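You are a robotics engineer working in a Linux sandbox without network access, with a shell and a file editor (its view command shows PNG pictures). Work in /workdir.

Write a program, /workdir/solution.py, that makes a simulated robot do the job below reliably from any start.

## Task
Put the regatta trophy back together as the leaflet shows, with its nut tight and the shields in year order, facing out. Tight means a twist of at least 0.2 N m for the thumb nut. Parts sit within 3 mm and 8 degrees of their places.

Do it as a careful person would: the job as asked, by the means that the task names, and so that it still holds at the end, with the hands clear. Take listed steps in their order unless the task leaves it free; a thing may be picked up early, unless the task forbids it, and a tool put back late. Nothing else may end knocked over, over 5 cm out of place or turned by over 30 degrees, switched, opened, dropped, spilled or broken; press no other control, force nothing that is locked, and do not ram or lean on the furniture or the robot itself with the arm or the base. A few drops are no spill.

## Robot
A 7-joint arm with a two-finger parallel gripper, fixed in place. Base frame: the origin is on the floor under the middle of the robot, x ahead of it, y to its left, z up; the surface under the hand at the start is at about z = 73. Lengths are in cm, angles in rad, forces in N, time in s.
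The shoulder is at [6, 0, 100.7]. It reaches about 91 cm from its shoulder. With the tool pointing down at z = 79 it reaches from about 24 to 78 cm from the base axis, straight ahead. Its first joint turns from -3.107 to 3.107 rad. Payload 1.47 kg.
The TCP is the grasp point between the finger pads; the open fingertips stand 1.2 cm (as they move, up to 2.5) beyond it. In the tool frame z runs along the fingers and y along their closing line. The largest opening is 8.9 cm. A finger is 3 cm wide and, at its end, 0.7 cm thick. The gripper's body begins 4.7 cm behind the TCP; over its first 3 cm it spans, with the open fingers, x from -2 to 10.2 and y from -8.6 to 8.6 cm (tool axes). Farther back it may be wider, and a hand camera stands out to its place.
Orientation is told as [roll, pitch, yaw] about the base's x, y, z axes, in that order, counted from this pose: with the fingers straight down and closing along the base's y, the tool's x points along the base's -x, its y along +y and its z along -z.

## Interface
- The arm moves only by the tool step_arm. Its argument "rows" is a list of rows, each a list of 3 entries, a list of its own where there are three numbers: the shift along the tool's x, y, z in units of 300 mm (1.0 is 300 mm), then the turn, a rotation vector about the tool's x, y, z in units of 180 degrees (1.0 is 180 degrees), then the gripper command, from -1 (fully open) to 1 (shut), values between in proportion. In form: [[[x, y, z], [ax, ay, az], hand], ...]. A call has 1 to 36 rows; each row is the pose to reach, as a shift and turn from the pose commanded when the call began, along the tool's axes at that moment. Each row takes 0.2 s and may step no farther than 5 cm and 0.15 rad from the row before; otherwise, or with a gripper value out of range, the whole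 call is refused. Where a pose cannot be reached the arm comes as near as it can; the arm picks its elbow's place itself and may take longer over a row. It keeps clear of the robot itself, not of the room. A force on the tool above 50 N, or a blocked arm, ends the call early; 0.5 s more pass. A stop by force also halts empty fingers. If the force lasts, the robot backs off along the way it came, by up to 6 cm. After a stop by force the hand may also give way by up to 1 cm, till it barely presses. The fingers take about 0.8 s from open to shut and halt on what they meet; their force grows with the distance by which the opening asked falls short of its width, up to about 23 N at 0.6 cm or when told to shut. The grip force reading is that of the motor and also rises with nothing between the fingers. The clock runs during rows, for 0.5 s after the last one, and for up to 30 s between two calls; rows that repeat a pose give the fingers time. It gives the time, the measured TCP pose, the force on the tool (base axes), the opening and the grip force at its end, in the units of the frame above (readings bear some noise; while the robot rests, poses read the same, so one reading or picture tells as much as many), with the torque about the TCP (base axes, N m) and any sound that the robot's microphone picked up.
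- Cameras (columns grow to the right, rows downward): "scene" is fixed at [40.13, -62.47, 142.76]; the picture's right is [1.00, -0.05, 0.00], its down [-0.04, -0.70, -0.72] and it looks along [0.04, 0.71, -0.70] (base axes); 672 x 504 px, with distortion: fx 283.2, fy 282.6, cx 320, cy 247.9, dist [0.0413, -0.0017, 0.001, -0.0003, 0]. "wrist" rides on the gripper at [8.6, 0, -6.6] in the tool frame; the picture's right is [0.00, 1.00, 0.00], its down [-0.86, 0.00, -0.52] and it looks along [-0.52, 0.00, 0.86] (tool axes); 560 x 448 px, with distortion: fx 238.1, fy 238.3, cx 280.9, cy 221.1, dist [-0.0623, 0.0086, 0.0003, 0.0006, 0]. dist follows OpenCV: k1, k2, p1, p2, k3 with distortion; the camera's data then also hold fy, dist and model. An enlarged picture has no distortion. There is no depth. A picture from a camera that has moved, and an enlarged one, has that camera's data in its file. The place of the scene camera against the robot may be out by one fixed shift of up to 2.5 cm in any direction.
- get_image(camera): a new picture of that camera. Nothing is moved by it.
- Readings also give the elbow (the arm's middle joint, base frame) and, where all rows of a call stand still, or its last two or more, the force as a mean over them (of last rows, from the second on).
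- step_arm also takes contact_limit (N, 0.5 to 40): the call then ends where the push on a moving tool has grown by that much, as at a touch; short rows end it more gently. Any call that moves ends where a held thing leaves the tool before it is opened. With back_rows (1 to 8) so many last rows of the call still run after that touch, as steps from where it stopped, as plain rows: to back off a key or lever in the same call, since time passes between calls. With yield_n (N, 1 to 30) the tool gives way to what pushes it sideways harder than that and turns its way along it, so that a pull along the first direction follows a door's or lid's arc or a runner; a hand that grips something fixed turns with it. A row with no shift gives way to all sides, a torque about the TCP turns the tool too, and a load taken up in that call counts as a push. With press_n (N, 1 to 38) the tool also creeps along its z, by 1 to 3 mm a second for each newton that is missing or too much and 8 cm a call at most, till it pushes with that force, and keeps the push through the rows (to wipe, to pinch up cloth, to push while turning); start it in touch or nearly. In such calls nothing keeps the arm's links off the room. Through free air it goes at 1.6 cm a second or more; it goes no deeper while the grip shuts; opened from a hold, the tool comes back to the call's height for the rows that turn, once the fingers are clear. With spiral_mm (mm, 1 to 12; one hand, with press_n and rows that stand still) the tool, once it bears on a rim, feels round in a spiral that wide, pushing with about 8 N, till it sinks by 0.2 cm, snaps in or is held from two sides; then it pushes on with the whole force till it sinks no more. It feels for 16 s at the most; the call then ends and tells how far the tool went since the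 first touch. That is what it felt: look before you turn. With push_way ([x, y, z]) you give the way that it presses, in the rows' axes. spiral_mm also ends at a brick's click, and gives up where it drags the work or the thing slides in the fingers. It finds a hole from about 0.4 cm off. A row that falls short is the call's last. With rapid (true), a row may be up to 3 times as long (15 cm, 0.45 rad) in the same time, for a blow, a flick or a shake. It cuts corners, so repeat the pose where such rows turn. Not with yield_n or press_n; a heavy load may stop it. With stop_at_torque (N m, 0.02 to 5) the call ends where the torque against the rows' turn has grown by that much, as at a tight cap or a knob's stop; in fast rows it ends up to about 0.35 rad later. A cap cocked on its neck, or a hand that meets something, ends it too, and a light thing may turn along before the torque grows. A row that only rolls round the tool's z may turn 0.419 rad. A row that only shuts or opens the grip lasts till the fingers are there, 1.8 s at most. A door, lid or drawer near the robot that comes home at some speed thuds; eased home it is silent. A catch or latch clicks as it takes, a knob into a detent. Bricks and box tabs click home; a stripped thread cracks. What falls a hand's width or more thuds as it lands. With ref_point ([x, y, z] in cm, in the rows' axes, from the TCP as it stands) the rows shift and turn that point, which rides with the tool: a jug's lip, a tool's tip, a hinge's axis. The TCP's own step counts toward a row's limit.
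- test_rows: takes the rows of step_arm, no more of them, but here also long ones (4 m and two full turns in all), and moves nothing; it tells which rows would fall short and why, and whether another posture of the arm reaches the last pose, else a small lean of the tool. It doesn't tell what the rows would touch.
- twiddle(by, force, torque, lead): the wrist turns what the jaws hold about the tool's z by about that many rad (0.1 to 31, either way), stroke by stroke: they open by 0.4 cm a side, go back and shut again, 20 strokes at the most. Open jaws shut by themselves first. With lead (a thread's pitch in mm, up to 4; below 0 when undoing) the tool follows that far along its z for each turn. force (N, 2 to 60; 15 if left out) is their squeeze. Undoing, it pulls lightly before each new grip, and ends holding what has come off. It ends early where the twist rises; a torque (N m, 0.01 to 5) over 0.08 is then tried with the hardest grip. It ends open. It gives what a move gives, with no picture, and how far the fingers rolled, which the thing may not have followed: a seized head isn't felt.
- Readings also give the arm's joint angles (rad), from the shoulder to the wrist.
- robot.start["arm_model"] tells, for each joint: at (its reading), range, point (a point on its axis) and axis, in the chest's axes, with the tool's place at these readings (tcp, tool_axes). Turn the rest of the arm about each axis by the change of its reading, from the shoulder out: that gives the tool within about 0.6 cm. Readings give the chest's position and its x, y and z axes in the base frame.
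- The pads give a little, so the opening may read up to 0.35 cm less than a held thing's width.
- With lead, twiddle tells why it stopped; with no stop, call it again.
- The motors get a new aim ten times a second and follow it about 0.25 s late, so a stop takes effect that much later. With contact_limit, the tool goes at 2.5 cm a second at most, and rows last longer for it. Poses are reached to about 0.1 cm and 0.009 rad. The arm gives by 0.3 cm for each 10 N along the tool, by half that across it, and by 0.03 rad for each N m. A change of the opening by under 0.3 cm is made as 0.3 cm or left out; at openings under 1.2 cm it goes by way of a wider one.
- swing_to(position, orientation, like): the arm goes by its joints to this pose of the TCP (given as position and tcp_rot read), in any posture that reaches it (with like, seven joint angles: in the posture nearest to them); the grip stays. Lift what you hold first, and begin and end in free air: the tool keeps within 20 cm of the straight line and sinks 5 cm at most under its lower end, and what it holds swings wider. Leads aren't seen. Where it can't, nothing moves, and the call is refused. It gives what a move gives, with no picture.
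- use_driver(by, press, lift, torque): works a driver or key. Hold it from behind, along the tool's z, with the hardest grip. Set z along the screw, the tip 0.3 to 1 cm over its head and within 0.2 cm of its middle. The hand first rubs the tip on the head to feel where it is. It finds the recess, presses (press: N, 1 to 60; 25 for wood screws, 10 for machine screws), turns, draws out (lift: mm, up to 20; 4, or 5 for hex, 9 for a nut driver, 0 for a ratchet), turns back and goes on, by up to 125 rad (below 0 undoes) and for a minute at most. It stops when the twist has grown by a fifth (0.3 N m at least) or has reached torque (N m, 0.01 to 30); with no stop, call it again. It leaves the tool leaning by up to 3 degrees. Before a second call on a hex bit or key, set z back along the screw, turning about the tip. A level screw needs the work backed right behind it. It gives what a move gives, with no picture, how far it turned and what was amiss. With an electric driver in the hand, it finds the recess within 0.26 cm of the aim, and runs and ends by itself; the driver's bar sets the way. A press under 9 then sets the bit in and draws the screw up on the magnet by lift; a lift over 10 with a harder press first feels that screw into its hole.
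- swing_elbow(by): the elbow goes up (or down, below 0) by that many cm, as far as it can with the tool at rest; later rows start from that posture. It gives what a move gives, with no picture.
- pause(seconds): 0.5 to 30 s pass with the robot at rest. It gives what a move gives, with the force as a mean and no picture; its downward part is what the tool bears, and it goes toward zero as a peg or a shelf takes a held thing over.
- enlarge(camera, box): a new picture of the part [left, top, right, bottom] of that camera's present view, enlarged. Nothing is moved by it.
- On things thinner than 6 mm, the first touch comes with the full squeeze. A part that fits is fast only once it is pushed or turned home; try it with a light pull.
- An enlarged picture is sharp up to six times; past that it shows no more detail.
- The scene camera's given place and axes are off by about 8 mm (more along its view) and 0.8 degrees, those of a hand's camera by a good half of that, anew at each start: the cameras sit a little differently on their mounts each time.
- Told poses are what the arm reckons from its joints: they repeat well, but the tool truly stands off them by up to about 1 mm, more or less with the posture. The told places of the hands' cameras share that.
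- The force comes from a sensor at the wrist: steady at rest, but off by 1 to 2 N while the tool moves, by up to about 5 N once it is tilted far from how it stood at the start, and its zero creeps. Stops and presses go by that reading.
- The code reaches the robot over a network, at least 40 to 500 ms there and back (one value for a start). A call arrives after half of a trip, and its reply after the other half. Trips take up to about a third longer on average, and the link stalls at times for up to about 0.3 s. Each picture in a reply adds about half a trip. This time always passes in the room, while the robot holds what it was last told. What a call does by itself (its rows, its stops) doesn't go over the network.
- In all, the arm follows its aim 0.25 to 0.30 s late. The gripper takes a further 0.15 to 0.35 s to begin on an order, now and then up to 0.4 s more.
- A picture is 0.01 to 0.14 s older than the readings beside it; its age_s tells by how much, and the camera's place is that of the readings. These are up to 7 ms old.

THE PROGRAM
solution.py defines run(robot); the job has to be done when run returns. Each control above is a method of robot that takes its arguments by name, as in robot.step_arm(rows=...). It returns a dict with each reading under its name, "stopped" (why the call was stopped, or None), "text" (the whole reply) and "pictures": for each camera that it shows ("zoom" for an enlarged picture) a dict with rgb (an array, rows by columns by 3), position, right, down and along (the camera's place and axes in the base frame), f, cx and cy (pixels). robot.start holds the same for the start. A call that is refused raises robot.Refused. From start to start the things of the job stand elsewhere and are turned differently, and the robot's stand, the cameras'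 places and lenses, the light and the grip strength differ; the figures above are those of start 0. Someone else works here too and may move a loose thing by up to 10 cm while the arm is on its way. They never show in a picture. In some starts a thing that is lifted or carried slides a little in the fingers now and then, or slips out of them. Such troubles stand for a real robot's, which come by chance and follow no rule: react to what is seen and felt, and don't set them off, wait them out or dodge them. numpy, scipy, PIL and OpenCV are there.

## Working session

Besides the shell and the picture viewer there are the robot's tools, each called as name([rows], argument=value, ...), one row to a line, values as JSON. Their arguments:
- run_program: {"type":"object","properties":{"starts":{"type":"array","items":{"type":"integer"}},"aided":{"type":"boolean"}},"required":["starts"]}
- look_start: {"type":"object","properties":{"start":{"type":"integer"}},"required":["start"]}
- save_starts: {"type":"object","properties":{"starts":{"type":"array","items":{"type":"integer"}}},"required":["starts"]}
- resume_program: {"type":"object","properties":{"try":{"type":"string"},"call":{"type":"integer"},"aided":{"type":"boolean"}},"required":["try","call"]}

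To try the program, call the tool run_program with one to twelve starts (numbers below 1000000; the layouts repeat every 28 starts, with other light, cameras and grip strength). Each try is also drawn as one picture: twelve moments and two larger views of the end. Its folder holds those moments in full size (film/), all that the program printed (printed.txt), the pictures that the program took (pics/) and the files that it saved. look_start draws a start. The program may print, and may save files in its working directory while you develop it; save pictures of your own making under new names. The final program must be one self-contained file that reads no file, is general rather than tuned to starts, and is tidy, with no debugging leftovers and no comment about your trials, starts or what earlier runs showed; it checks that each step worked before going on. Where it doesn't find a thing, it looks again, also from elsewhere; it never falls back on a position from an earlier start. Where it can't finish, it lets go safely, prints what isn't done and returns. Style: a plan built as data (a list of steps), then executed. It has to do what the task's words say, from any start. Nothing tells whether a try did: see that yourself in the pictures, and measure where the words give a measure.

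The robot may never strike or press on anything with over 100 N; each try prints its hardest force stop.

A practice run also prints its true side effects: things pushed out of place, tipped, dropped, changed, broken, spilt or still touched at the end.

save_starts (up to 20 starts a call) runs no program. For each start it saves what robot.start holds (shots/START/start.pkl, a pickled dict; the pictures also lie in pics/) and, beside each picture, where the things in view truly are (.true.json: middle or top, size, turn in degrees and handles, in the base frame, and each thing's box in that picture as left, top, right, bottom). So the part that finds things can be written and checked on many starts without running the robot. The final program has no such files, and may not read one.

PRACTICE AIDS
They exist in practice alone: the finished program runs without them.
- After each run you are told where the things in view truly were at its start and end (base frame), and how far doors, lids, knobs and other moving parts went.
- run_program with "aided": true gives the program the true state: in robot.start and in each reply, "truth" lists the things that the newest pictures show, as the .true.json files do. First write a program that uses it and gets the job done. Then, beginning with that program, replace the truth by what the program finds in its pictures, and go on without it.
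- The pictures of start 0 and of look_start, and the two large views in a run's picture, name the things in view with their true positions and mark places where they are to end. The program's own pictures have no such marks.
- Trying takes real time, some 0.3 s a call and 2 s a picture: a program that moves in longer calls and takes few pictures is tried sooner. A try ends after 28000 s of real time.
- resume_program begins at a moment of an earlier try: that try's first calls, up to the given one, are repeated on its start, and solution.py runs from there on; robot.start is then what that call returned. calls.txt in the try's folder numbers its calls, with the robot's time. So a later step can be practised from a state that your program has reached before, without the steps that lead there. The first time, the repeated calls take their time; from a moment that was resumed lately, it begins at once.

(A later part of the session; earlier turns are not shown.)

run_program(starts=[241,242,243,244,245,246,247,248,249,250,251,252], aided=false)

```text
start 241: the program ran to its end; ended at 1013 s after 533 calls; force stops 0; side effects: none; picture: runs/038_start241/film.png
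truly, at the start (base frame, cm): trophy plinth middle [50.7, 44.8, 80.2], turned -46.0 degrees; round tier middle [33.1, 61.6, 73.9], turned 43.0 degrees; bell foot middle [34.8, 39.0, 73.8], turned -175.0 degrees; column middle [29.7, 32.2, 74.3], turned 134.0 degrees; sea disc middle [11.7, 62.5, 73.6], turned 9.0 degrees; boat hull middle [20.5, 46.4, 74.3], turned -58.0 degrees; mainsail middle [64.9, 30.2, 83.0], turned -27.0 degrees; jib sail middle [74.8, 25.2, 81.3], turned -27.0 degrees; rudder middle [66.0, 22.9, 76.2], turned -27.0 degrees; year shield middle [51.0, 17.0, 76.0], turned -59.0 degrees; year shield middle [42.5, 31.4, 76.0], turned -59.0 degrees; year shield middle [53.8, 12.2, 76.0], turned -59.0 degrees; year shield middle [48.2, 21.8, 76.0], turned -59.0 degrees; year shield middle [45.3, 26.6, 76.0], turned -59.0 degrees; thumb nut middle [21.2, 73.3, 73.7], turned -169.0 degrees; shield strip middle [48.2, 21.8, 74.0], turned -59.0 degrees
truly, at the end (base frame, cm): trophy plinth middle [50.7, 44.8, 80.2], turned -46.0 degrees; round tier middle [51.2, 45.3, 77.3], turned -24.0 degrees; bell foot middle [51.2, 45.3, 79.0], turned -40.0 degrees; column middle [51.2, 45.3, 81.1], turned -157.0 degrees; sea disc middle [51.2, 45.3, 83.0], turned -37.0 degrees; boat hull middle [50.7, 45.9, 84.9], turned -46.0 degrees; mainsail middle [51.9, 44.6, 91.8], turned -46.0 degrees; jib sail middle [46.4, 50.3, 90.1], turned -46.0 degrees; rudder middle [55.7, 40.7, 85.0], turned -46.0 degrees; year shield middle [41.6, 47.6, 77.4], turned -46.0 degrees; year shield middle [44.6, 44.7, 77.4], turned -46.0 degrees; year shield middle [47.5, 41.5, 77.4], turned -46.0 degrees; year shield middle [50.4, 38.7, 77.4], turned -46.0 degrees; year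 shield middle [53.4, 35.6, 77.4], turned -46.0 degrees; thumb nut middle [51.2, 45.3, 86.9], turned -5.0 degrees; leaflet middle [62.6, 58.4, 86.3], turned -45.0 degrees
the column is not where it was; trying again
The trophy is together.

start 242: the program ran to its end; ended at 1501 s after 744 calls; force stops 0; side effects: none; picture: runs/038_start242/film.png
truly, at the start (base frame, cm): trophy plinth middle [53.3, 46.6, 80.2], turned 122.0 degrees; round tier middle [30.8, 63.9, 73.9], turned -138.0 degrees; bell foot middle [42.7, 65.8, 73.8], turned -42.0 degrees; column middle [42.6, 40.2, 74.3], turned -170.0 degrees; sea disc middle [23.6, 71.4, 73.6], turned 113.0 degrees; boat hull middle [25.0, 57.5, 74.3], turned -42.0 degrees; mainsail middle [64.6, 27.0, 83.0], turned -40.0 degrees; jib sail middle [73.1, 19.9, 81.3], turned -40.0 degrees; rudder middle [64.1, 19.6, 76.2], turned -40.0 degrees; year shield middle [56.4, 15.9, 76.0], turned -35.0 degrees; year shield middle [42.6, 25.5, 76.0], turned -35.0 degrees; year shield middle [61.0, 12.8, 76.0], turned -35.0 degrees; year shield middle [51.8, 19.1, 76.0], turned -35.0 degrees; year shield middle [47.2, 22.3, 76.0], turned -35.0 degrees; thumb nut middle [38.7, 33.7, 73.7], turned -174.0 degrees; shield strip middle [51.8, 19.1, 74.0], turned -35.0 degrees
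truly, at the end (base frame, cm): trophy plinth middle [53.3, 46.6, 80.2], turned 122.0 degrees; round tier middle [52.7, 46.3, 77.3], turned -127.0 degrees; bell foot middle [52.8, 46.2, 79.0], turned 146.0 degrees; column middle [52.8, 46.3, 81.1], turned -42.0 degrees; sea disc middle [52.8, 46.2, 83.0], turned -11.0 degrees; boat hull middle [53.1, 45.6, 84.9], turned 122.0 degrees; mainsail middle [52.2, 47.0, 91.8], turned 122.0 degrees; jib sail middle [56.4, 40.3, 90.1], turned 121.0 degrees; rudder middle [49.4, 51.7, 85.0], turned 122.0 degrees; year shield middle [52.7, 56.1, 77.4], turned 121.0 degrees; thumb nut middle [52.7, 46.2, 86.9], turned 141.0 degrees; leaflet middle [66.2, 61.9, 86.3], turned -45.0 degrees; shield strip middle [51.8, 19.1, 74.0], turned -34.0 degrees
the yellow shield does not go in; trying again
the yellow shield does not go in; trying again
no free way for the arm; trying again
the thumb nut has slipped out of the fingers; trying again
The trophy is together.

start 243: the program ran to its end; ended at 995 s after 522 calls; force stops 0; side effects: none; picture: runs/038_start243/film.png
truly, at the start (base frame, cm): trophy plinth middle [38.7, 50.1, 80.2], turned -31.0 degrees; round tier middle [21.4, 60.3, 73.9], turned 99.0 degrees; bell foot middle [8.3, 64.6, 73.8], turned 43.0 degrees; column middle [18.6, 68.1, 74.3], turned -18.0 degrees; sea disc middle [8.0, 79.8, 73.6], turned -53.0 degrees; boat hull middle [3.7, 58.1, 74.3], turned -48.0 degrees; mainsail middle [61.7, 36.7, 83.0], turned -57.0 degrees; jib sail middle [67.6, 27.3, 81.3], turned -57.0 degrees; rudder middle [59.0, 29.8, 76.2], turned -57.0 degrees; year shield middle [47.3, 19.1, 76.0], turned -40.0 degrees; year shield middle [34.4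, 29.9, 76.0], turned -40.0 degrees; year shield middle [51.6, 15.6, 76.0], turned -40.0 degrees; year shield middle [43.0, 22.7, 76.0], turned -40.0 degrees; year shield middle [38.7, 26.3, 76.0], turned -40.0 degrees; thumb nut middle [46.9, 29.4, 73.7], turned 80.0 degrees; leaflet middle [54.3, 64.6, 86.3], turned -46.0 degrees
truly, at the end (base frame, cm): trophy plinth middle [38.7, 50.1, 80.2], turned -31.0 degrees; round tier middle [39.1, 50.8, 77.3], turned -71.0 degrees; bell foot middle [39.1, 50.7, 79.0], turned -122.0 degrees; column middle [39.1, 50.8, 81.1], turned -31.0 degrees; sea disc middle [39.1, 50.8, 83.0], turned -146.0 degrees; boat hull middle [38.4, 51.2, 84.9], turned -30.0 degrees; mainsail middle [39.9, 50.3, 91.8], turned -30.0 degrees; jib sail middle [33.0, 54.3, 90.1], turned -30.0 degrees; rudder middle [44.6, 47.6, 85.0], turned -30.0 degrees; year shield middle [29.2, 50.5, 77.4], turned -32.0 degrees; year shield middle [32.9, 48.3, 77.4], turned -31.0 degrees; year shield middle [36.5, 46.3, 77.4], turned -31.0 degrees; year shield middle [40.1, 44.1, 77.4], turned -32.0 degrees; year shield middle [43.6, 42.0, 77.4], turned -31.0 degrees; thumb nut middle [39.1, 50.7, 86.9], turned -154.0 degrees; leaflet middle [54.3, 64.6, 86.3], turned -46.0 degrees
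the round tier is not where it was; trying again
The trophy is together.

start 244: the program ran to its end; ended at 989 s after 472 calls; force stops 0; side effects: none; picture: runs/038_start244/film.png
truly, at the start (base frame, cm): trophy plinth middle [41.7, 48.4, 80.2], turned -39.0 degrees; round tier middle [28.0, 74.9, 73.9], turned 140.0 degrees; bell foot middle [13.8, 66.5, 73.8], turned 27.0 degrees; column middle [18.6, 58.1, 74.3], turned -26.0 degrees; sea disc middle [27.1, 64.1, 73.6], turned 30.0 degrees; boat hull middle [13.9, 49.1, 74.3], turned 126.0 degrees; mainsail middle [60.3, 30.2, 83.0], turned -42.0 degrees; jib sail middle [68.6, 22.8, 81.3], turned -42.0 degrees; rudder middle [59.6, 22.8, 76.2], turned -42.0 degrees; year shield middle [51.2, 18.5, 76.0], turned -48.0 degrees; year shield middle [40.0, 31.0, 76.0], turned -48.0 degrees; year shield middle [54.9, 14.3, 76.0], turned -48.0 degrees; year shield middle [47.5, 22.7, 76.0], turned -48.0 degrees; year shield middle [43.8, 26.8, 76.0], turned -48.0 degrees; thumb nut middle [20.2, 68.9, 73.7], turned -64.0 degrees; shield strip middle [47.5, 22.7, 74.0], turned -48.0 degrees
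truly, at the end (base frame, cm): trophy plinth middle [41.7, 48.4, 80.2], turned -39.0 degrees; round tier middle [42.2, 48.9, 77.3], turned 77.0 degrees; bell foot middle [42.2, 48.9, 79.0], turned 74.0 degrees; column middle [42.2, 48.9, 81.1], turned -65.0 degrees; sea disc middle [42.2, 48.9, 83.0], turned 80.0 degrees; boat hull middle [41.6, 49.4, 84.9], turned -39.0 degrees; mainsail middle [42.9, 48.2, 91.8], turned -39.0 degrees; jib sail middle [36.7, 53.3, 90.1], turned -39.0 degrees; rudder middle [47.1, 44.9, 85.0], turned -38.0 degrees; year shield middle [32.4, 50.2, 77.4], turned -39.0 degrees; year shield middle [35.6, 47.6, 77.4], turned -39.0 degrees; year shield middle [38.9, 44.9, 77.4], turned -41.0 degrees; year shield middle [42.1, 42.3, 77.4], turned -39.0 degrees; year shield middle [45.5, 39.7, 77.4], turned -39.0 degrees; thumb nut middle [42.2, 48.9, 86.9], turned -83.0 degrees
The trophy is together.

start 245: the program ran to its end; ended at 1145 s after 524 calls; force stops 0; side effects: none; picture: runs/038_start245/film.png
truly, at the start (base frame, cm): trophy plinth middle [38.7, 47.5, 80.2], turned 142.0 degrees; round tier middle [18.7, 67.1, 73.9], turned 144.0 degrees; bell foot middle [23.7, 57.7, 73.8], turned -4.0 degrees; column middle [17.4, 54.6, 74.3], turned -116.0 degrees; sea disc middle [19.5, 44.4, 73.6], turned 166.0 degrees; boat hull middle [5.7, 55.5, 74.3], turned -50.0 degrees; mainsail middle [57.0, 28.9, 83.0], turned -33.0 degrees; jib sail middle [66.4, 22.9, 81.3], turned -33.0 degrees; rudder middle [57.5, 21.5, 76.2], turned -33.0 degrees; year shield middle [47.8, 15.0, 76.0], turned -40.0 degrees; year shield middle [34.9, 25.7, 76.0], turned -40.0 degrees; year shield middle [52.1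, 11.4, 76.0], turned -40.0 degrees; year shield middle [43.5, 18.5, 76.0], turned -40.0 degrees; year shield middle [39.2, 22.1, 76.0], turned -40.0 degrees; thumb nut middle [27.6, 65.3, 73.7], turned -174.0 degrees; shield strip middle [43.5, 18.5, 74.0], turned -40.0 degrees
truly, at the end (base frame, cm): trophy plinth middle [38.7, 47.5, 80.2], turned 142.0 degrees; round tier middle [38.3, 47.0, 77.3], turned 150.0 degrees; bell foot middle [38.3, 47.0, 79.0], turned 139.0 degrees; sea disc middle [38.2, 47.0, 83.0], turned 83.0 degrees; boat hull middle [38.9, 46.5, 84.9], turned 142.0 degrees; mainsail middle [37.6, 47.6, 91.8], turned 141.0 degrees; jib sail middle [43.8, 42.6, 90.1], turned 142.0 degrees; rudder middle [33.3, 51.0, 85.0], turned 142.0 degrees; year shield middle [48.0, 45.8, 77.4], turned 142.0 degrees; year shield middle [44.7, 48.5, 77.4], turned 142.0 degrees; year shield middle [41.4, 51.0, 77.4], turned 142.0 degrees; year shield middle [38.1, 53.6, 77.4], turned 142.0 degrees; year shield middle [34.9, 56.2, 77.4], turned 141.0 degrees; thumb nut middle [38.3, 47.0, 86.9], turned -18.0 degrees; leaflet middle [54.7, 58.6, 86.3], turned -44.0 degrees
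the bell foot is not where it was; trying again
The trophy is together.

start 246: the program ran to its end; ended at 1040 s after 502 calls; force stops 0; side effects: none; picture: runs/038_start246/film.png
truly, at the start (base frame, cm): trophy plinth middle [32.8, 54.2, 80.2], turned -41.0 degrees; round tier middle [7.2, 56.4, 73.9], turned -146.0 degrees; bell foot middle [12.8, 47.4, 73.8], turned 87.0 degrees; column middle [4.9, 70.8, 74.3], turned 142.0 degrees; sea disc middle [16.5, 68.6, 73.6], turned -136.0 degrees; boat hull middle [-0.6, 76.9, 74.3], turned 45.0 degrees; mainsail middle [48.8, 40.8, 83.0], turned -49.0 degrees; jib sail middle [56.1, 32.4, 81.3], turned -49.0 degrees; rudder middle [47.2, 33.5, 76.2], turned -49.0 degrees; year shield middle [31.0, 23.2, 76.0], turned -42.0 degrees; year shield middle [18.6, 34.5, 76.0], turned -42.0 degrees; year shield middle [35.1, 19.4, 76.0], turned -42.0 degrees; year shield middle [26.9, 26.9, 76.0], turned -42.0 degrees; year shield middle [22.7, 30.7, 76.0], turned -42.0 degrees; thumb nut middle [34.4, 34.1, 73.7], turned 89.0 degrees; sail block middle [49.3, 35.7, 75.2], turned -49.0 degrees
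truly, at the end (base frame, cm): trophy plinth middle [32.8, 54.2, 80.2], turned -41.0 degrees; round tier middle [33.3, 54.7, 77.3], turned -56.0 degrees; bell foot middle [33.2, 54.8, 79.0], turned 92.0 degrees; column middle [33.2, 54.7, 81.1], turned 171.0 degrees; sea disc middle [33.2, 54.8, 83.0], turned 70.0 degrees; boat hull middle [32.6, 55.2, 84.9], turned -42.0 degrees; mainsail middle [34.0, 54.1, 91.8], turned -42.0 degrees; jib sail middle [28.0, 59.4, 90.1], turned -42.0 degrees; rudder middle [38.0, 50.4, 85.0], turned -42.0 degrees; year shield middle [23.6, 56.5, 77.4], turned -41.0 degrees; year shield middle [26.7, 53.6, 77.4], turned -41.0 degrees; year shield middle [29.9, 50.8, 77.4], turned -42.0 degrees; year shield middle [33.0, 48.0, 77.4], turned -41.0 degrees; year shield middle [36.1, 45.2, 77.4], turned -41.0 degrees; thumb nut middle [33.3, 54.7, 86.9], turned -65.0 degrees; leaflet middle [47.5, 66.3, 86.3], turned -45.0 degrees
the mainsail does not go in; trying again
The trophy is together.

start 247: the program ran to its end; ended at 1985 s after 929 calls; force stops 0; side effects: none; picture: runs/038_start247/film.png
truly, at the start (base frame, cm): trophy plinth middle [52.6, 12.4, 80.2], turned 3.0 degrees; round tier middle [49.0, 25.0, 73.9], turned -9.0 degrees; bell foot middle [57.7, 44.2, 73.8], turned -147.0 degrees; column middle [32.0, 44.0, 74.3], turned -15.0 degrees; sea disc middle [46.0, 36.4, 73.6], turned -103.0 degrees; boat hull middle [34.2, 19.9, 74.3], turned -83.0 degrees; mainsail middle [53.3, -14.9, 83.0], turned -102.0 degrees; jib sail middle [51.0, -25.8, 81.3], turned -102.0 degrees; rudder middle [46.5, -18.0, 76.2], turned -102.0 degrees; year shield middle [35.1, -20.2, 76.0],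 turned -90.0 degrees; year shield middle [35.1, -3.4, 76.0], turned -90.0 degrees; year shield middle [35.1, -25.8, 76.0], turned -90.0 degrees; year shield middle [35.1, -14.6, 76.0], turned -90.0 degrees; year shield middle [35.1, -9.0, 76.0], turned -90.0 degrees; thumb nut middle [56.6, 28.1, 73.7], turned 156.0 degrees; shield strip middle [35.1, -14.6, 74.0], turned -90.0 degrees
truly, at the end (base frame, cm): trophy plinth middle [52.6, 12.4, 80.2], turned 3.0 degrees; round tier middle [52.5, 13.1, 77.3], turned 110.0 degrees; bell foot middle [52.5, 13.1, 79.0], turned -107.0 degrees; column middle [52.6, 13.1, 81.1], turned -76.0 degrees; sea disc middle [52.5, 13.0, 83.0], turned -100.0 degrees; boat hull middle [51.8, 13.0, 84.9], turned 3.0 degrees; mainsail middle [53.3, -14.9, 83.0], turned -102.0 degrees; jib sail middle [51.0, -25.8, 81.3], turned -102.0 degrees; year shield middle [44.4, 7.5, 77.4], turned 3.0 degrees; year shield middle [48.6, 7.7, 77.4], turned 4.0 degrees; thumb nut middle [52.5, 13.1, 86.9], turned 66.0 degrees; red plug middle [50.9, 57.2, 73.6], turned -90.0 degrees; red plug middle [50.9, 68.8, 73.6], turned -90.0 degrees; red lead middle [39.3, 63.0, 73.3]; yellow plug middle [51.1, 76.2, 73.6], turned -90.0 degrees
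the green shield has slipped out of the fingers; trying again
the column is not where it was; trying again
the rudder has slipped out of the fingers; trying again
Stopping: the rudder is nowhere to be seen.
Not done: rudder, mainsail, jib.

start 248: the program ran to its end; ended at 1252 s after 654 calls; force stops 0; side effects: none; picture: runs/038_start248/film.png
truly, at the start (base frame, cm): trophy plinth middle [32.3, 47.9, 80.2], turned -47.0 degrees; round tier middle [13.2, 61.5, 73.9], turned 83.0 degrees; bell foot middle [5.9, 72.7, 73.8], turned -71.0 degrees; column middle [9.8, 34.5, 74.3], turned -8.0 degrees; sea disc middle [0.3, 63.5, 73.6], turned 71.0 degrees; boat hull middle [10.5, 46.4, 74.3], turned -52.0 degrees; mainsail middle [47.3, 30.4, 83.0], turned -72.0 degrees; jib sail middle [50.8, 19.9, 81.3], turned -72.0 degrees; rudder middle [43.0, 24.4, 76.2], turned -72.0 degrees; year shield middle [33.7, 13.5, 76.0], turned -50.0 degrees; year shield middle [22.8, 26.3, 76.0], turned -50.0 degrees; year shield middle [37.3, 9.2, 76.0], turned -50.0 degrees; year shield middle [30.1, 17.8, 76.0], turned -50.0 degrees; year shield middle [26.5, 22.0, 76.0], turned -50.0 degrees; thumb nut middle [19.3, 74.8, 73.7], turned -139.0 degrees; shield strip middle [30.1, 17.8, 74.0], turned -50.0 degrees
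truly, at the end (base frame, cm): trophy plinth middle [32.3, 47.9, 80.2], turned -47.0 degrees; round tier middle [32.9, 48.4, 77.3], turned -165.0 degrees; bell foot middle [32.9, 48.4, 79.0], turned 20.0 degrees; sea disc middle [32.9, 48.4, 83.0], turned -66.0 degrees; boat hull middle [32.3, 49.0, 84.9], turned -46.0 degrees; mainsail middle [33.5, 47.7, 91.8], turned -46.0 degrees; jib sail middle [28.1, 53.5, 90.1], turned -47.0 degrees; rudder middle [37.2, 43.8, 85.0], turned -47.0 degrees; year shield middle [23.3, 51.0, 77.4], turned -46.0 degrees; year shield middle [26.2, 47.9, 77.4], turned -46.0 degrees; year shield middle [29.1, 44.9, 77.4], turned -47.0 degrees; year shield middle [32.0, 41.8, 77.4], turned -47.0 degrees; year shield middle [34.8, 38.7, 77.4], turned -46.0 degrees; thumb nut middle [32.8, 48.4, 86.9], turned 149.0 degrees; leaflet middle [44.4, 62.0, 86.3], turned -45.0 degrees; regatta trophy middle [73.7, 53.6, 115.9], turned -45.0 degrees
the thumb nut has slipped out of the fingers; trying again
the mainsail has slipped out of the fingers; trying again
The trophy is together.

start 249: the program ran to its end; ended at 1017 s after 529 calls; force stops 0; side effects: none; picture: runs/038_start249/film.png
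truly, at the start (base frame, cm): trophy plinth middle [37.3, 43.6, 80.2], turned -49.0 degrees; round tier middle [14.5, 56.3, 73.9], turned 127.0 degrees; bell foot middle [2.3, 70.3, 73.8], turned -47.0 degrees; column middle [15.6, 65.4, 74.3], turned -6.0 degrees; sea disc middle [22.4, 39.3, 73.6], turned -105.0 degrees; boat hull middle [9.8, 48.5, 74.3], turned -51.0 degrees; mainsail middle [55.9, 30.1, 83.0], turned -67.0 degrees; jib sail middle [60.2, 19.9, 81.3], turned -67.0 degrees; rudder middle [52.1, 23.7, 76.2], turned -67.0 degrees; year shield middle [46.0, 15.1, 76.0], turned -44.0 degrees; year shield middle [33.9, 26.7, 76.0], turned -44.0 degrees; year shield middle [50.1, 11.2, 76.0], turned -44.0 degrees; year shield middle [42.0, 19.0, 76.0], turned -44.0 degrees; year shield middle [38.0, 22.9, 76.0], turned -44.0 degrees; thumb nut middle [17.6, 72.2, 73.7], turned -76.0 degrees; shield strip middle [42.0, 19.0, 74.0], turned -44.0 degrees
truly, at the end (base frame, cm): trophy plinth middle [37.3, 43.6, 80.2], turned -49.0 degrees; round tier middle [37.8, 44.2, 77.3], turned 58.0 degrees; boat hull middle [37.3, 44.7, 84.9], turned -48.0 degrees; mainsail middle [38.4, 43.4, 91.8], turned -48.0 degrees; jib sail middle [33.1, 49.4, 90.1], turned -49.0 degrees; rudder middle [42.0, 39.4, 85.0], turned -48.0 degrees; year shield middle [28.2, 47.0, 77.4], turned -49.0 degrees; year shield middle [31.1, 43.8, 77.4], turned -49.0 degrees; year shield middle [33.9, 40.6, 77.4], turned -49.0 degrees; year shield middle [36.6, 37.5, 77.4], turned -49.0 degrees; year shield middle [39.4, 34.4, 77.4], turned -49.0 degrees; thumb nut middle [37.8, 44.1, 86.9], turned 130.0 degrees; leaflet middle [46.5, 67.3, 86.3], turned -47.0 degrees
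the column is not where it was; trying again
The trophy is together.

start 250: the program ran to its end; ended at 1132 s after 495 calls; force stops 0; side effects: none; picture: runs/038_start250/film.png
truly, at the start (base frame, cm): trophy plinth middle [26.1, 47.3, 80.2], turned -43.0 degrees; round tier middle [6.7, 43.4, 73.9], turned -85.0 degrees; bell foot middle [17.0, 38.7, 73.8], turned 49.0 degrees; column middle [18.5, 71.3, 74.3], turned 150.0 degrees; sea disc middle [5.9, 62.2, 73.6], turned 25.0 degrees; boat hull middle [-6.1, 55.4, 74.3], turned -78.0 degrees; mainsail middle [48.9, 38.7, 83.0], turned -42.0 degrees; jib sail middle [57.2, 31.3, 81.3], turned -42.0 degrees; rudder middle [48.2, 31.3, 76.2], turned -42.0 degrees; year shield middle [32.7, 18.6, 76.0], turned -47.0 degrees; year shield middle [21.4, 31.0, 76.0], turned -47.0 degrees; year shield middle [36.5, 14.5, 76.0], turned -47.0 degrees; year shield middle [28.9, 22.7, 76.0], turned -47.0 degrees; year shield middle [25.1, 26.9, 76.0], turned -47.0 degrees; thumb nut middle [8.9, 73.2, 73.7], turned -15.0 degrees; sail block middle [50.0, 33.7, 75.2], turned -42.0 degrees
truly, at the end (base frame, cm): trophy plinth middle [26.1, 47.3, 80.2], turned -43.0 degrees; round tier middle [26.7, 47.8, 77.3], turned 8.0 degrees; bell foot middle [26.5, 47.9, 79.0], turned 49.0 degrees; boat hull middle [26.0, 48.3, 84.9], turned -43.0 degrees; mainsail middle [27.4, 47.2, 91.8], turned -43.0 degrees; jib sail middle [21.5, 52.6, 90.1], turned -42.0 degrees; rudder middle [31.3, 43.5, 85.0], turned -42.0 degrees; year shield middle [16.8, 49.5, 77.4], turned -43.0 degrees; year shield middle [20.0, 46.8, 77.4], turned -42.0 degrees; year shield middle [23.1, 44.0, 77.4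], turned -42.0 degrees; year shield middle [26.1, 41.2, 77.4], turned -43.0 degrees; year shield middle [29.2, 38.3, 77.4], turned -43.0 degrees; thumb nut middle [26.6, 47.8, 86.9], turned 88.0 degrees; leaflet middle [45.0, 61.9, 86.3], turned -45.0 degrees
The trophy is together.

start 251: the program ran to its end; ended at 1330 s after 653 calls; force stops 0; side effects: none; picture: runs/038_start251/film.png
truly, at the start (base frame, cm): trophy plinth middle [50.8, 41.4, 80.2], turned -47.0 degrees; round tier middle [11.4, 65.5, 73.9], turned -143.0 degrees; bell foot middle [27.6, 67.5, 73.8], turned 20.0 degrees; column middle [39.7, 55.3, 74.3], turned -70.0 degrees; sea disc middle [23.3, 59.8, 73.6], turned 16.0 degrees; boat hull middle [17.3, 45.6, 74.3], turned -47.0 degrees; mainsail middle [67.3, 27.9, 83.0], turned -46.0 degrees; jib sail middle [75.0, 19.9, 81.3], turned -46.0 degrees; rudder middle [66.0, 20.5, 76.2], turned -46.0 degrees; year shield middle [53.0, 21.6, 76.0], turned -42.0 degrees; year shield middle [40.6, 32.8, 76.0], turned -42.0 degrees; year shield middle [57.2, 17.8, 76.0], turned -42.0 degrees; year shield middle [48.9, 25.3, 76.0], turned -42.0 degrees; year shield middle [44.7, 29.1, 76.0], turned -42.0 degrees; thumb nut middle [34.3, 51.8, 73.7], turned 163.0 degrees; shield strip middle [48.9, 25.3, 74.0], turned -42.0 degrees
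truly, at the end (base frame, cm): trophy plinth middle [50.8, 41.4, 80.2], turned -47.0 degrees; round tier middle [51.2, 41.9, 77.3], turned -143.0 degrees; bell foot middle [51.3, 41.9, 79.0], turned 19.0 degrees; column middle [51.3, 41.8, 81.1], turned -69.0 degrees; sea disc middle [51.3, 41.8, 83.0], turned -95.0 degrees; boat hull middle [50.7, 42.5, 84.9], turned -47.0 degrees; mainsail middle [51.9, 41.2, 91.8], turned -47.0 degrees; jib sail middle [46.5, 47.1, 90.1], turned -47.0 degrees; rudder middle [55.6, 37.3, 85.0], turned -46.0 degrees; year shield middle [41.7, 44.4, 77.4], turned -47.0 degrees; year shield middle [44.6, 41.4, 77.4], turned -47.0 degrees; year shield middle [47.5, 38.2, 77.4], turned -47.0 degrees; year shield middle [50.5, 35.3, 77.4], turned -47.0 degrees; year shield middle [53.3, 32.2, 77.4], turned -47.0 degrees; thumb nut middle [51.3, 41.9, 86.9], turned -123.0 degrees; shield strip middle [48.9, 25.3, 74.0], turned -42.0 degrees
the white shield has slipped out of the fingers; trying again
the red shield has slipped out of the fingers; trying again
The trophy is together.

start 252: the program ran to its end; ended at 975 s after 509 calls; force stops 0; side effects: none; picture: runs/038_start252/film.png
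truly, at the start (base frame, cm): trophy plinth middle [42.7, 42.8, 80.2], turned -39.0 degrees; round tier middle [7.6, 68.8, 73.9], turned -159.0 degrees; bell foot middle [26.3, 52.3, 73.8], turned 2.0 degrees; column middle [27.1, 69.0, 74.3], turned 176.0 degrees; sea disc middle [20.4, 57.8, 73.6], turned 65.0 degrees; boat hull middle [17.5, 46.0, 74.3], turned -44.0 degrees; mainsail middle [60.6, 30.3, 83.0], turned -51.0 degrees; jib sail middle [67.5, 21.6, 81.3], turned -51.0 degrees; rudder middle [58.6, 23.1, 76.2], turned -51.0 degrees; year shield middle [45.1, 14.7, 76.0], turned -48.0 degrees; year shield middle [33.9, 27.2, 76.0], turned -48.0 degrees; year shield middle [48.8, 10.5, 76.0], turned -48.0 degrees; year shield middle [41.3, 18.9, 76.0], turned -48.0 degrees; year shield middle [37.6, 23.1, 76.0], turned -48.0 degrees; thumb nut middle [28.0, 31.0, 73.7], turned 101.0 degrees; shield strip middle [41.3, 18.9, 74.0], turned -48.0 degrees
truly, at the end (base frame, cm): trophy plinth middle [42.7, 42.8, 80.2], turned -39.0 degrees; round tier middle [43.1, 43.4, 77.3], turned 117.0 degrees; boat hull middle [42.5, 43.9, 84.9], turned -39.0 degrees; mainsail middle [43.9, 42.9, 91.8], turned -39.0 degrees; jib sail middle [37.7, 47.9, 90.1], turned -39.0 degrees; rudder middle [48.0, 39.4, 85.0], turned -39.0 degrees; year shield middle [33.3, 44.7, 77.4], turned -39.0 degrees; year shield middle [36.7, 42.0, 77.4], turned -39.0 degrees; year shield middle [39.9, 39.4, 77.4], turned -39.0 degrees; year shield middle [43.1, 36.7, 77.4], turned -39.0 degrees; year shield middle [46.3, 33.9, 77.4], turned -39.0 degrees; thumb nut middle [43.2, 43.4, 86.9], turned -12.0 degrees; leaflet middle [56.8, 55.4, 86.3], turned -45.0 degrees; regatta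 trophy middle [84.3, 50.1, 115.9], turned -45.0 degrees
the column is not where it was; trying again
The trophy is together.
```

```bash
cd /workdir; cp solution.py old/solution_run038.py; cp -r src old/src_run038; cat rows.py; cat stack.py; ls runs/038_start247 runs/038_start247/film; ls runs/038_start247/pics | wc -l
```

```text
"""rows.py RUN start:x,y,yaw ... -> tmp/rows.png: the best late frontal view of the shield row in each try"""
import sys, json, glob, re, numpy as np, cv2
run = sys.argv[1]; tiles = []
for arg in sys.argv[2:]:
    start, rest = arg.split(":"); x, y, yaw = map(float, rest.split(",")); a = np.radians(yaw)
    ex, ey, ez = np.array([np.cos(a), np.sin(a), 0]), np.array([-np.sin(a), np.cos(a), 0]), np.array([0, 0, 1.])
    mid = np.array([x, y, 78.0]) - 4.5 * ey
    quad = np.array([mid + sx * 11.5 * ex + sz * 2.8 * ez for sx, sz in ((-1, 1), (1, 1), (1, -1), (-1, -1))])
    files = sorted(glob.glob(f"runs/{run}_start{start}/pics/*_zoom.json")); best = []
    for i, f in enumerate(files):
        c = json.load(open(f)); c = c.get("camera", c)
        P, R = np.array(c["position"]), np.array([c["right"], c["down"], c["along"]])
        q = (quad - P) @ R.T
        if (q[:, 2] < 5).any() or (P - mid) @ -ey <= 0: continue
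        px = q[:, :2] / q[:, 2:] * c["f"] + (c["cx"], c["cy"])
        if px.min() < -5 or (px.max(0) > np.array(cv2.imread(f.replace(".json", ".png")).shape[1::-1]) + 5).any(): continue
        best.append((cv2.contourArea(px.astype(np.float32)), i / len(files), f, px))
    late = [b for b in best if b[1] > 0.25]
    if not late: print('no frontal view', start); continue
    area, when, f, px = max(late, key=lambda b: b[0])
    im = cv2.imread(f.replace(".json", ".png"))
    H = cv2.getPerspectiveTransform(px.astype(np.float32), np.float32([(0, 0), (575, 0), (575, 140), (0, 140)]))
    t = cv2.warpPerspective(im, H, (575, 140), flags=cv2.INTER_CUBIC)
    t = (np.clip(t / np.percentile(t, 99), 0, 1) ** 0.75 * 255).astype(np.uint8)
    cv2.putText(t, f"{start} {f[-13:-10]}", (2, 12), 0, 0.45, (0, 255, 255), 1); tiles.append(t)
tiles += [0 * tiles[0]] * (len(tiles) % 2)
cv2.imwrite("tmp/rows.png", np.vstack([np.hstack(tiles[i:i + 2]) for i in range(0, len(tiles), 2)]))
"""stack.py RUN:START:x,y,yaw ... -> tmp/m.png: the most side-on late views of the rings on the rod"""
import sys, json, glob, numpy as np, cv2
tiles = []
for arg in sys.argv[1:]:
    run, start, rest = arg.split(":"); x, y, yaw = map(float, rest.split(",")); a = np.radians(yaw)
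    mid = np.array([x - 0.7 * np.sin(a), y + 0.7 * np.cos(a), 78.0]); best = []
    tw = [l for l in open(f"runs/{run}_start{start}/calls.txt") if "twiddle" in l]
    files = sorted(glob.glob(f"runs/{run}_start{start}/pics/*.json"))
    for i, f in enumerate(files):
        c = json.load(open(f)); c = c.get("camera", c)
        P, R = np.array(c["position"]), np.array([c["right"], c["down"], c["along"]]); q = R @ (mid - P)
        if q[2] < 5 or "scene" in f: continue
        px = q[:2] / q[2] * c["f"] + (c["cx"], c["cy"]); s = c["f"] / q[2]
        if px.min() > 3 * s and (px + 3 * s < (560, 448)).all() and s > 14:
            im = cv2.imread(f.replace(".json", ".png")).astype(float); out = (P - mid) * (1, 1, 0) / np.linalg.norm((P - mid)[:2])
            side = np.cross((0, 0, 1), out)
            q = (np.array([mid + 2.9 * (np.cos(t) * out + np.sin(t) * side) - (0, 0, 0.9) for t in np.linspace(-1, 1, 9)]) - P) @ R.T
            p = np.clip(q[:, :2] / q[:, 2:] * c["f"] + (c["cx"], c["cy"]), 0, (559, 447)).astype(int)
            q = (mid + (0, 0, 3.0) - P) @ R.T; r = np.clip(q[:2] / q[2] * c["f"] + (c["cx"], c["cy"]), 0, (559, 447)).astype(int); top = im[r[1], r[0]]
            if top[0] > 1.25 * top[2] and top[0] > 1.15 * top[1] and np.median(im[p[:, 1], p[:, 0]]) < 90: best.append(((P - mid)[2] / np.linalg.norm(P - mid) - s / 150, f, P, R, c))
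    for _, f, P, R, c in sorted(best, key=lambda b: b[0])[:2]:
        b = np.cross((0, 0, 1), P - mid); b /= np.linalg.norm(b); u = np.cross(P - mid, b); u /= np.linalg.norm(u)
        q = (np.array([mid + sx * 4.2 * b + sz * 4.2 * u for sx, sz in ((-1, 1), (1, 1), (1, -1), (-1, -1))]) - P) @ R.T
        H = cv2.getPerspectiveTransform((q[:, :2] / q[:, 2:] * c["f"] + (c["cx"], c["cy"])).astype(np.float32), np.float32([(0, 0), (230, 0), (230, 230), (0, 230)]))
        t = cv2.warpPerspective(cv2.imread(f.replace(".json", ".png")), H, (230, 230), flags=cv2.INTER_CUBIC)
        t = (np.clip(t / np.percentile(t, 99), 0, 1) ** 0.55 * 255).astype(np.uint8)
        cv2.putText(t, f"{start} {f.split('/')[-1][:3]}", (2, 12), 0, 0.45, (0, 255, 255), 1); tiles.append(t)
tiles += [0 * tiles[0]] * (-len(tiles) % 6)
cv2.imwrite("tmp/m.png", np.vstack([np.hstack(tiles[i:i + 6]) for i in range(0, len(tiles), 6)]))
runs/038_start247:
calls.txt
film
film.png
pics
printed.txt
solution.py

runs/038_start247/film:
00_0s.png
01_69s.png
02_111s.png
03_194s.png
04_303s.png
05_423s.png
06_656s.png
07_901s.png
08_1127s.png
09_1404s.png
10_1666s.png
11_1985s.png
490
```

View /workdir/runs/038_start247/film.png

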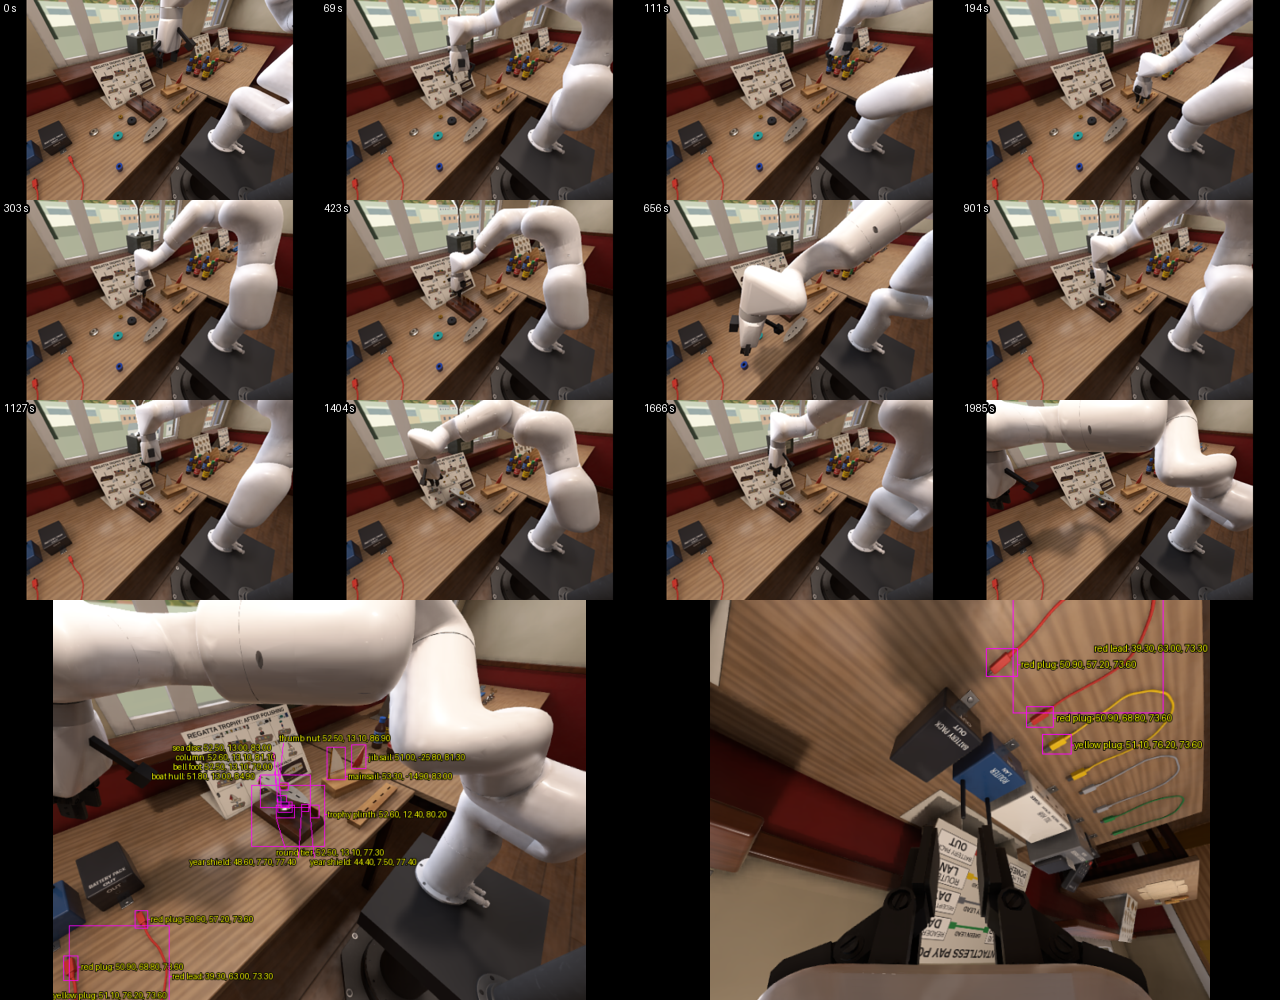

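```bash
cd /workdir; cat tiles.py; cat sheet.py; grep -n twiddle runs/038_start247/calls.txt; awk '$2>900 && $2<1120' runs/038_start247/calls.txt | tr '\n' ';' | cut -c1-3500; ls runs/038_start247/pics | grep png | tr '\n' ' ' | cut -c1-4500; cat runs/038_start247/pics/150_*.json | head -c 700
```

```text
"""tiles.py RUN start:n[:k] ... -> tmp/m.png from dev_log jpgs (k-th view)"""
import sys, cv2, glob, numpy as np
ims = []
for a in sys.argv[2:]:
    s, n, *k = a.split(':'); k = int(k[0]) if k else 0
    im = cv2.imread(glob.glob(f'runs/{sys.argv[1]}_start{s}/{int(n):03d}_*.jpg')[0]); k = min(k, im.shape[1] // 560 - 1)
    ims.append(cv2.resize(im[:, 560 * k:560 * k + 560], (400, 320), interpolation=cv2.INTER_AREA))
ims += [0 * ims[0]] * (-len(ims) % 3)
cv2.imwrite('tmp/m.png', np.vstack([np.hstack(ims[i:i + 3]) for i in range(0, len(ims), 3)]))
"""sheet.py RUN START FROM TO [STEP] [COLS] -> tmp/m.png: contact sheet of a try's own pictures"""
import sys, cv2, glob, numpy as np
run, start, a, b = sys.argv[1], sys.argv[2], int(sys.argv[3]), int(sys.argv[4])
step = int(sys.argv[5]) if len(sys.argv) > 5 else 1; cols = int(sys.argv[6]) if len(sys.argv) > 6 else 6
fs = [f for f in sorted(glob.glob(f'runs/{run}_start{start}/pics/*.png')) if a <= int(f.split('/')[-1][:3]) <= b][::step]
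w = 1500 // cols; ims = []
for f in fs:
    im = cv2.resize(cv2.imread(f), (w, w * 4 // 5), interpolation=cv2.INTER_AREA); im = ((im / 255.) ** 0.75 * 255).astype(np.uint8)
    cv2.putText(im, f.split('/')[-1][:3], (2, 12), 0, 0.45, (0, 255, 255), 1); ims.append(im)
ims += [0 * ims[0]] * (-len(ims) % cols)
cv2.imwrite('tmp/m.png', np.vstack([np.hstack(ims[i:i + cols]) for i in range(0, len(ims), cols)])); print(len(fs))
465:465 900.5 s twiddle
466:466 962.0 s twiddle
467:467 997.3 s twiddle
465 900.5 s twiddle;466 962.0 s twiddle;467 997.3 s twiddle;468 998.7 s step_arm;469 1000.7 s step_arm;470 1000.9 s enlarge;471 1004.8 s step_arm;472 1006.2 s swing_to;473 1009.3 s swing_to;474 1010.8 s swing_to;475 1012.0 s step_arm;476 1012.3 s enlarge;477 1012.7 s get_image;478 1013.3 s enlarge;479 1015.1 s step_arm;480 1018.6 s step_arm;481 1018.8 s enlarge;482 1021.2 s step_arm;483 1023.6 s step_arm;484 1023.8 s enlarge;485 1026.4 s swing_to;486 1028.6 s swing_to;487 1030.4 s step_arm;488 1032.6 s step_arm;489 1035.0 s swing_to;490 1036.2 s step_arm;491 1036.5 s enlarge;492 1039.5 s swing_to;493 1042.3 s swing_to;494 1043.5 s step_arm;495 1043.8 s enlarge;496 1050.5 s swing_to;497 1053.3 s swing_to;498 1054.5 s step_arm;499 1054.8 s enlarge;500 1058.0 s swing_to;501 1060.8 s swing_to;502 1062.1 s step_arm;503 1062.3 s enlarge;504 1066.5 s swing_to;505 1067.7 s step_arm;506 1068.0 s enlarge;507 1071.4 s swing_to;508 1072.6 s step_arm;509 1072.9 s enlarge;510 1076.4 s swing_to;511 1079.5 s swing_to;512 1080.7 s step_arm;513 1081.0 s enlarge;514 1083.9 s swing_to;515 1086.5 s swing_to;516 1087.7 s step_arm;517 1087.9 s enlarge;518 1094.1 s swing_to;519 1095.8 s swing_to;520 1097.4 s swing_to;521 1098.6 s step_arm;522 1098.9 s enlarge;523 1102.2 s swing_to;524 1105.2 s swing_to;525 1106.4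 s step_arm;526 1106.6 s enlarge;527 1110.7 s swing_to;528 1111.9 s step_arm;529 1112.2 s enlarge;530 1114.2 s swing_to;531 1116.1 s swing_to;532 1117.3 s step_arm;533 1117.5 s enlarge;534 1119.7 s swing_to;
000_scene.png 000_wrist.png 007_wrist.png 011_wrist.png 014_wrist.png 018_wrist.png 022_wrist.png 025_wrist.png 029_wrist.png 036_zoom.png 039_zoom.png 043_zoom.png 048_zoom.png 053_zoom.png 057_zoom.png 061_zoom.png 066_zoom.png 071_zoom.png 076_zoom.png 084_zoom.png 085_wrist.png 087_zoom.png 090_zoom.png 094_zoom.png 101_zoom.png 104_zoom.png 105_zoom.png 112_zoom.png 120_zoom.png 121_wrist.png 122_zoom.png 126_zoom.png 129_zoom.png 135_zoom.png 138_zoom.png 139_zoom.png 146_zoom.png 154_zoom.png 155_wrist.png 156_zoom.png 159_zoom.png 163_zoom.png 169_zoom.png 173_zoom.png 174_zoom.png 180_zoom.png 187_zoom.png 188_wrist.png 189_zoom.png 192_zoom.png 196_zoom.png 201_zoom.png 204_zoom.png 205_zoom.png 212_zoom.png 220_zoom.png 221_wrist.png 222_zoom.png 225_zoom.png 234_zoom.png 238_zoom.png 243_zoom.png 247_zoom.png 250_zoom.png 254_zoom.png 257_zoom.png 262_zoom.png 263_wrist.png 264_zoom.png 267_zoom.png 271_zoom.png 277_zoom.png 280_zoom.png 281_zoom.png 288_zoom.png 292_zoom.png 300_wrist.png 301_zoom.png 305_zoom.png 308_zoom.png 315_zoom.png 318_zoom.png 319_zoom.png 327_zoom.png 334_wrist.png 336_zoom.png 340_zoom.png 343_zoom.png 349_zoom.png 353_zoom.png 354_zoom.png 360_zoom.png 368_wrist.png 369_zoom.png 372_zoom.png 377_zoom.png 381_zoom.png 387_zoom.png 391_zoom.png 394_zoom.png 399_zoom.png 403_zoom.png 411_wrist.png 412_zoom.png 415_zoom.png 418_zoom.png 422_zoom.png 425_zoom.png 426_zoom.png 433_zoom.png 438_wrist.png 439_zoom.png 442_zoom.png 445_zoom.png 449_zoom.png 453_zoom.png 454_zoom.png 460_zoom.png 466_wrist.png 467_zoom.png 470_zoom.png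 474_zoom.png 479_zoom.png 482_zoom.png 483_zoom.png 489_zoom.png 494_wrist.png 496_zoom.png 499_zoom.png 502_zoom.png 506_zoom.png 509_zoom.png 510_zoom.png 520_zoom.png 526_zoom.png 527_wrist.png 529_zoom.png 532_zoom.png 535_zoom.png 542_zoom.png 546_zoom.png 550_zoom.png 554_zoom.png 558_zoom.png 561_zoom.png 565_zoom.png 569_zoom.png 574_zoom.png 578_zoom.png 581_zoom.png 585_zoom.png 588_zoom.png 593_zoom.png 597_zoom.png 600_zoom.png 603_zoom.png 607_zoom.png 611_zoom.png 614_zoom.png 619_zoom.png 625_zoom.png 629_zoom.png 635_zoom.png 640_zoom.png 646_zoom.png 652_zoom.png 657_zoom.png 660_zoom.png 664_zoom.png 667_zoom.png 671_zoom.png 677_zoom.png 683_zoom.png 688_zoom.png 692_zoom.png 697_zoom.png 702_zoom.png 708_zoom.png 712_zoom.png 718_zoom.png 723_zoom.png 729_zoom.png 735_zoom.png 740_zoom.png 746_zoom.png 752_zoom.png 757_zoom.png 761_zoom.png 768_zoom.png 772_zoom.png 775_zoom.png 778_zoom.png 782_zoom.png 787_wrist.png 790_wrist.png 793_wrist.png 796_wrist.png 799_wrist.png 802_wrist.png 805_wrist.png 812_zoom.png 816_zoom.png 820_zoom.png 823_zoom.png 827_zoom.png 834_zoom.png 838_zoom.png 841_zoom.png 844_zoom.png 848_zoom.png 856_zoom.png 862_zoom.png 867_zoom.png 872_wrist.png 875_wrist.png 878_wrist.png 881_wrist.png 884_wrist.png 887_wrist.png 890_wrist.png 896_zoom.png 900_zoom.png 904_zoom.png 907_zoom.png 911_zoom.png 915_zoom.png 919_zoom.png 923_zoom.png 927_zoom.png 933_zoom.png 939_wrist.png 942_wrist.png 945_wrist.png 948_wrist.png 951_wrist.png 954_wrist.png 957_wrist.png 961_zoom.png 965_zoom.png 968_zoom.png 971_zoom.png 975_zoom.png 981_zoom.png 985_zoom.png 989_zoom.png cat: 'runs/038_start247/pics/150_*.json': No such file or directory
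```

```bash
cd /workdir; python rows.py 038 241:50.7,44.8,-46 242:53.3,46.6,122 243:38.7,50.1,-31 244:41.7,48.4,-39 245:38.7,47.5,142 246:32.8,54.2,-41 247:52.6,12.4,3 248:32.3,47.9,-47 249:37.3,43.6,-49 250:26.1,47.3,-43 251:50.8,41.4,-47 252:42.7,42.8,-39
```

```text
(no output)
```

View /workdir/tmp/rows.png

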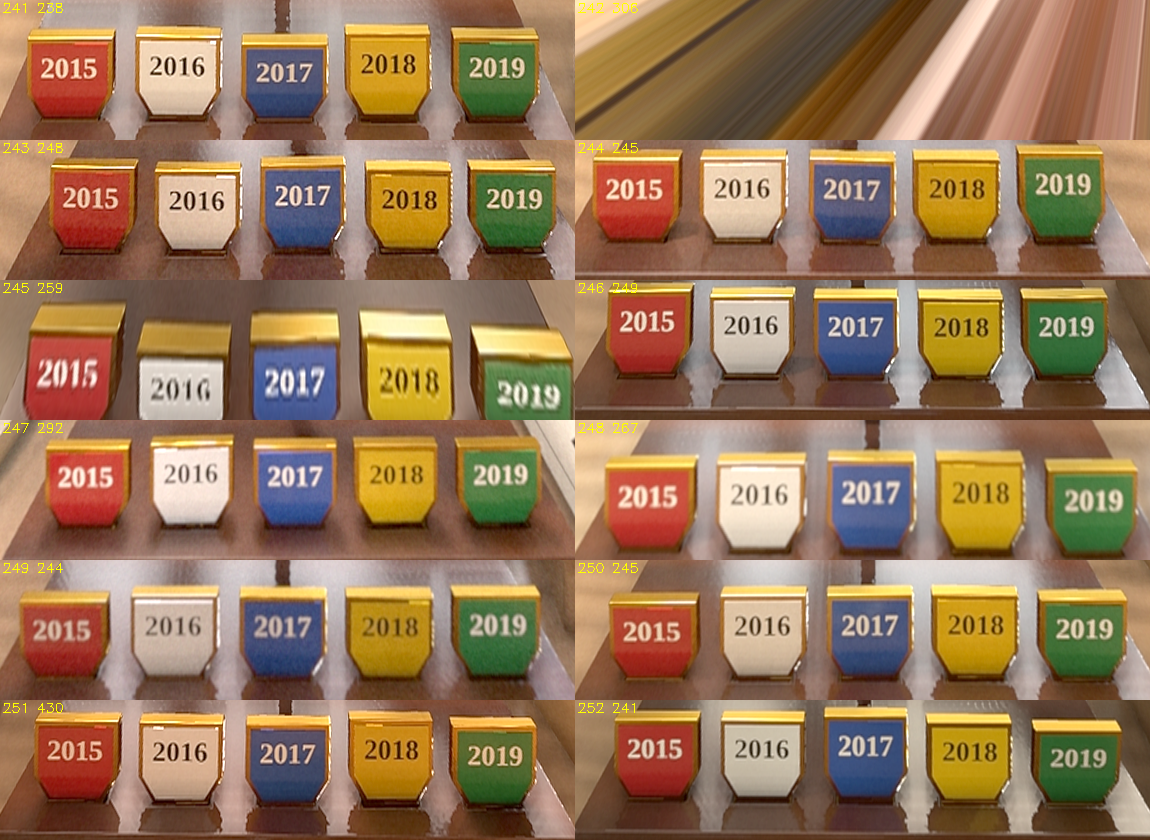

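```bash
cd /workdir; python sheet.py 038 247 526 600 1 5; cp tmp/m.png tmp/m247.png; python sheet.py 038 242 290 420 1 7; cp tmp/m.png tmp/m242.png
```

```text
21
29
```

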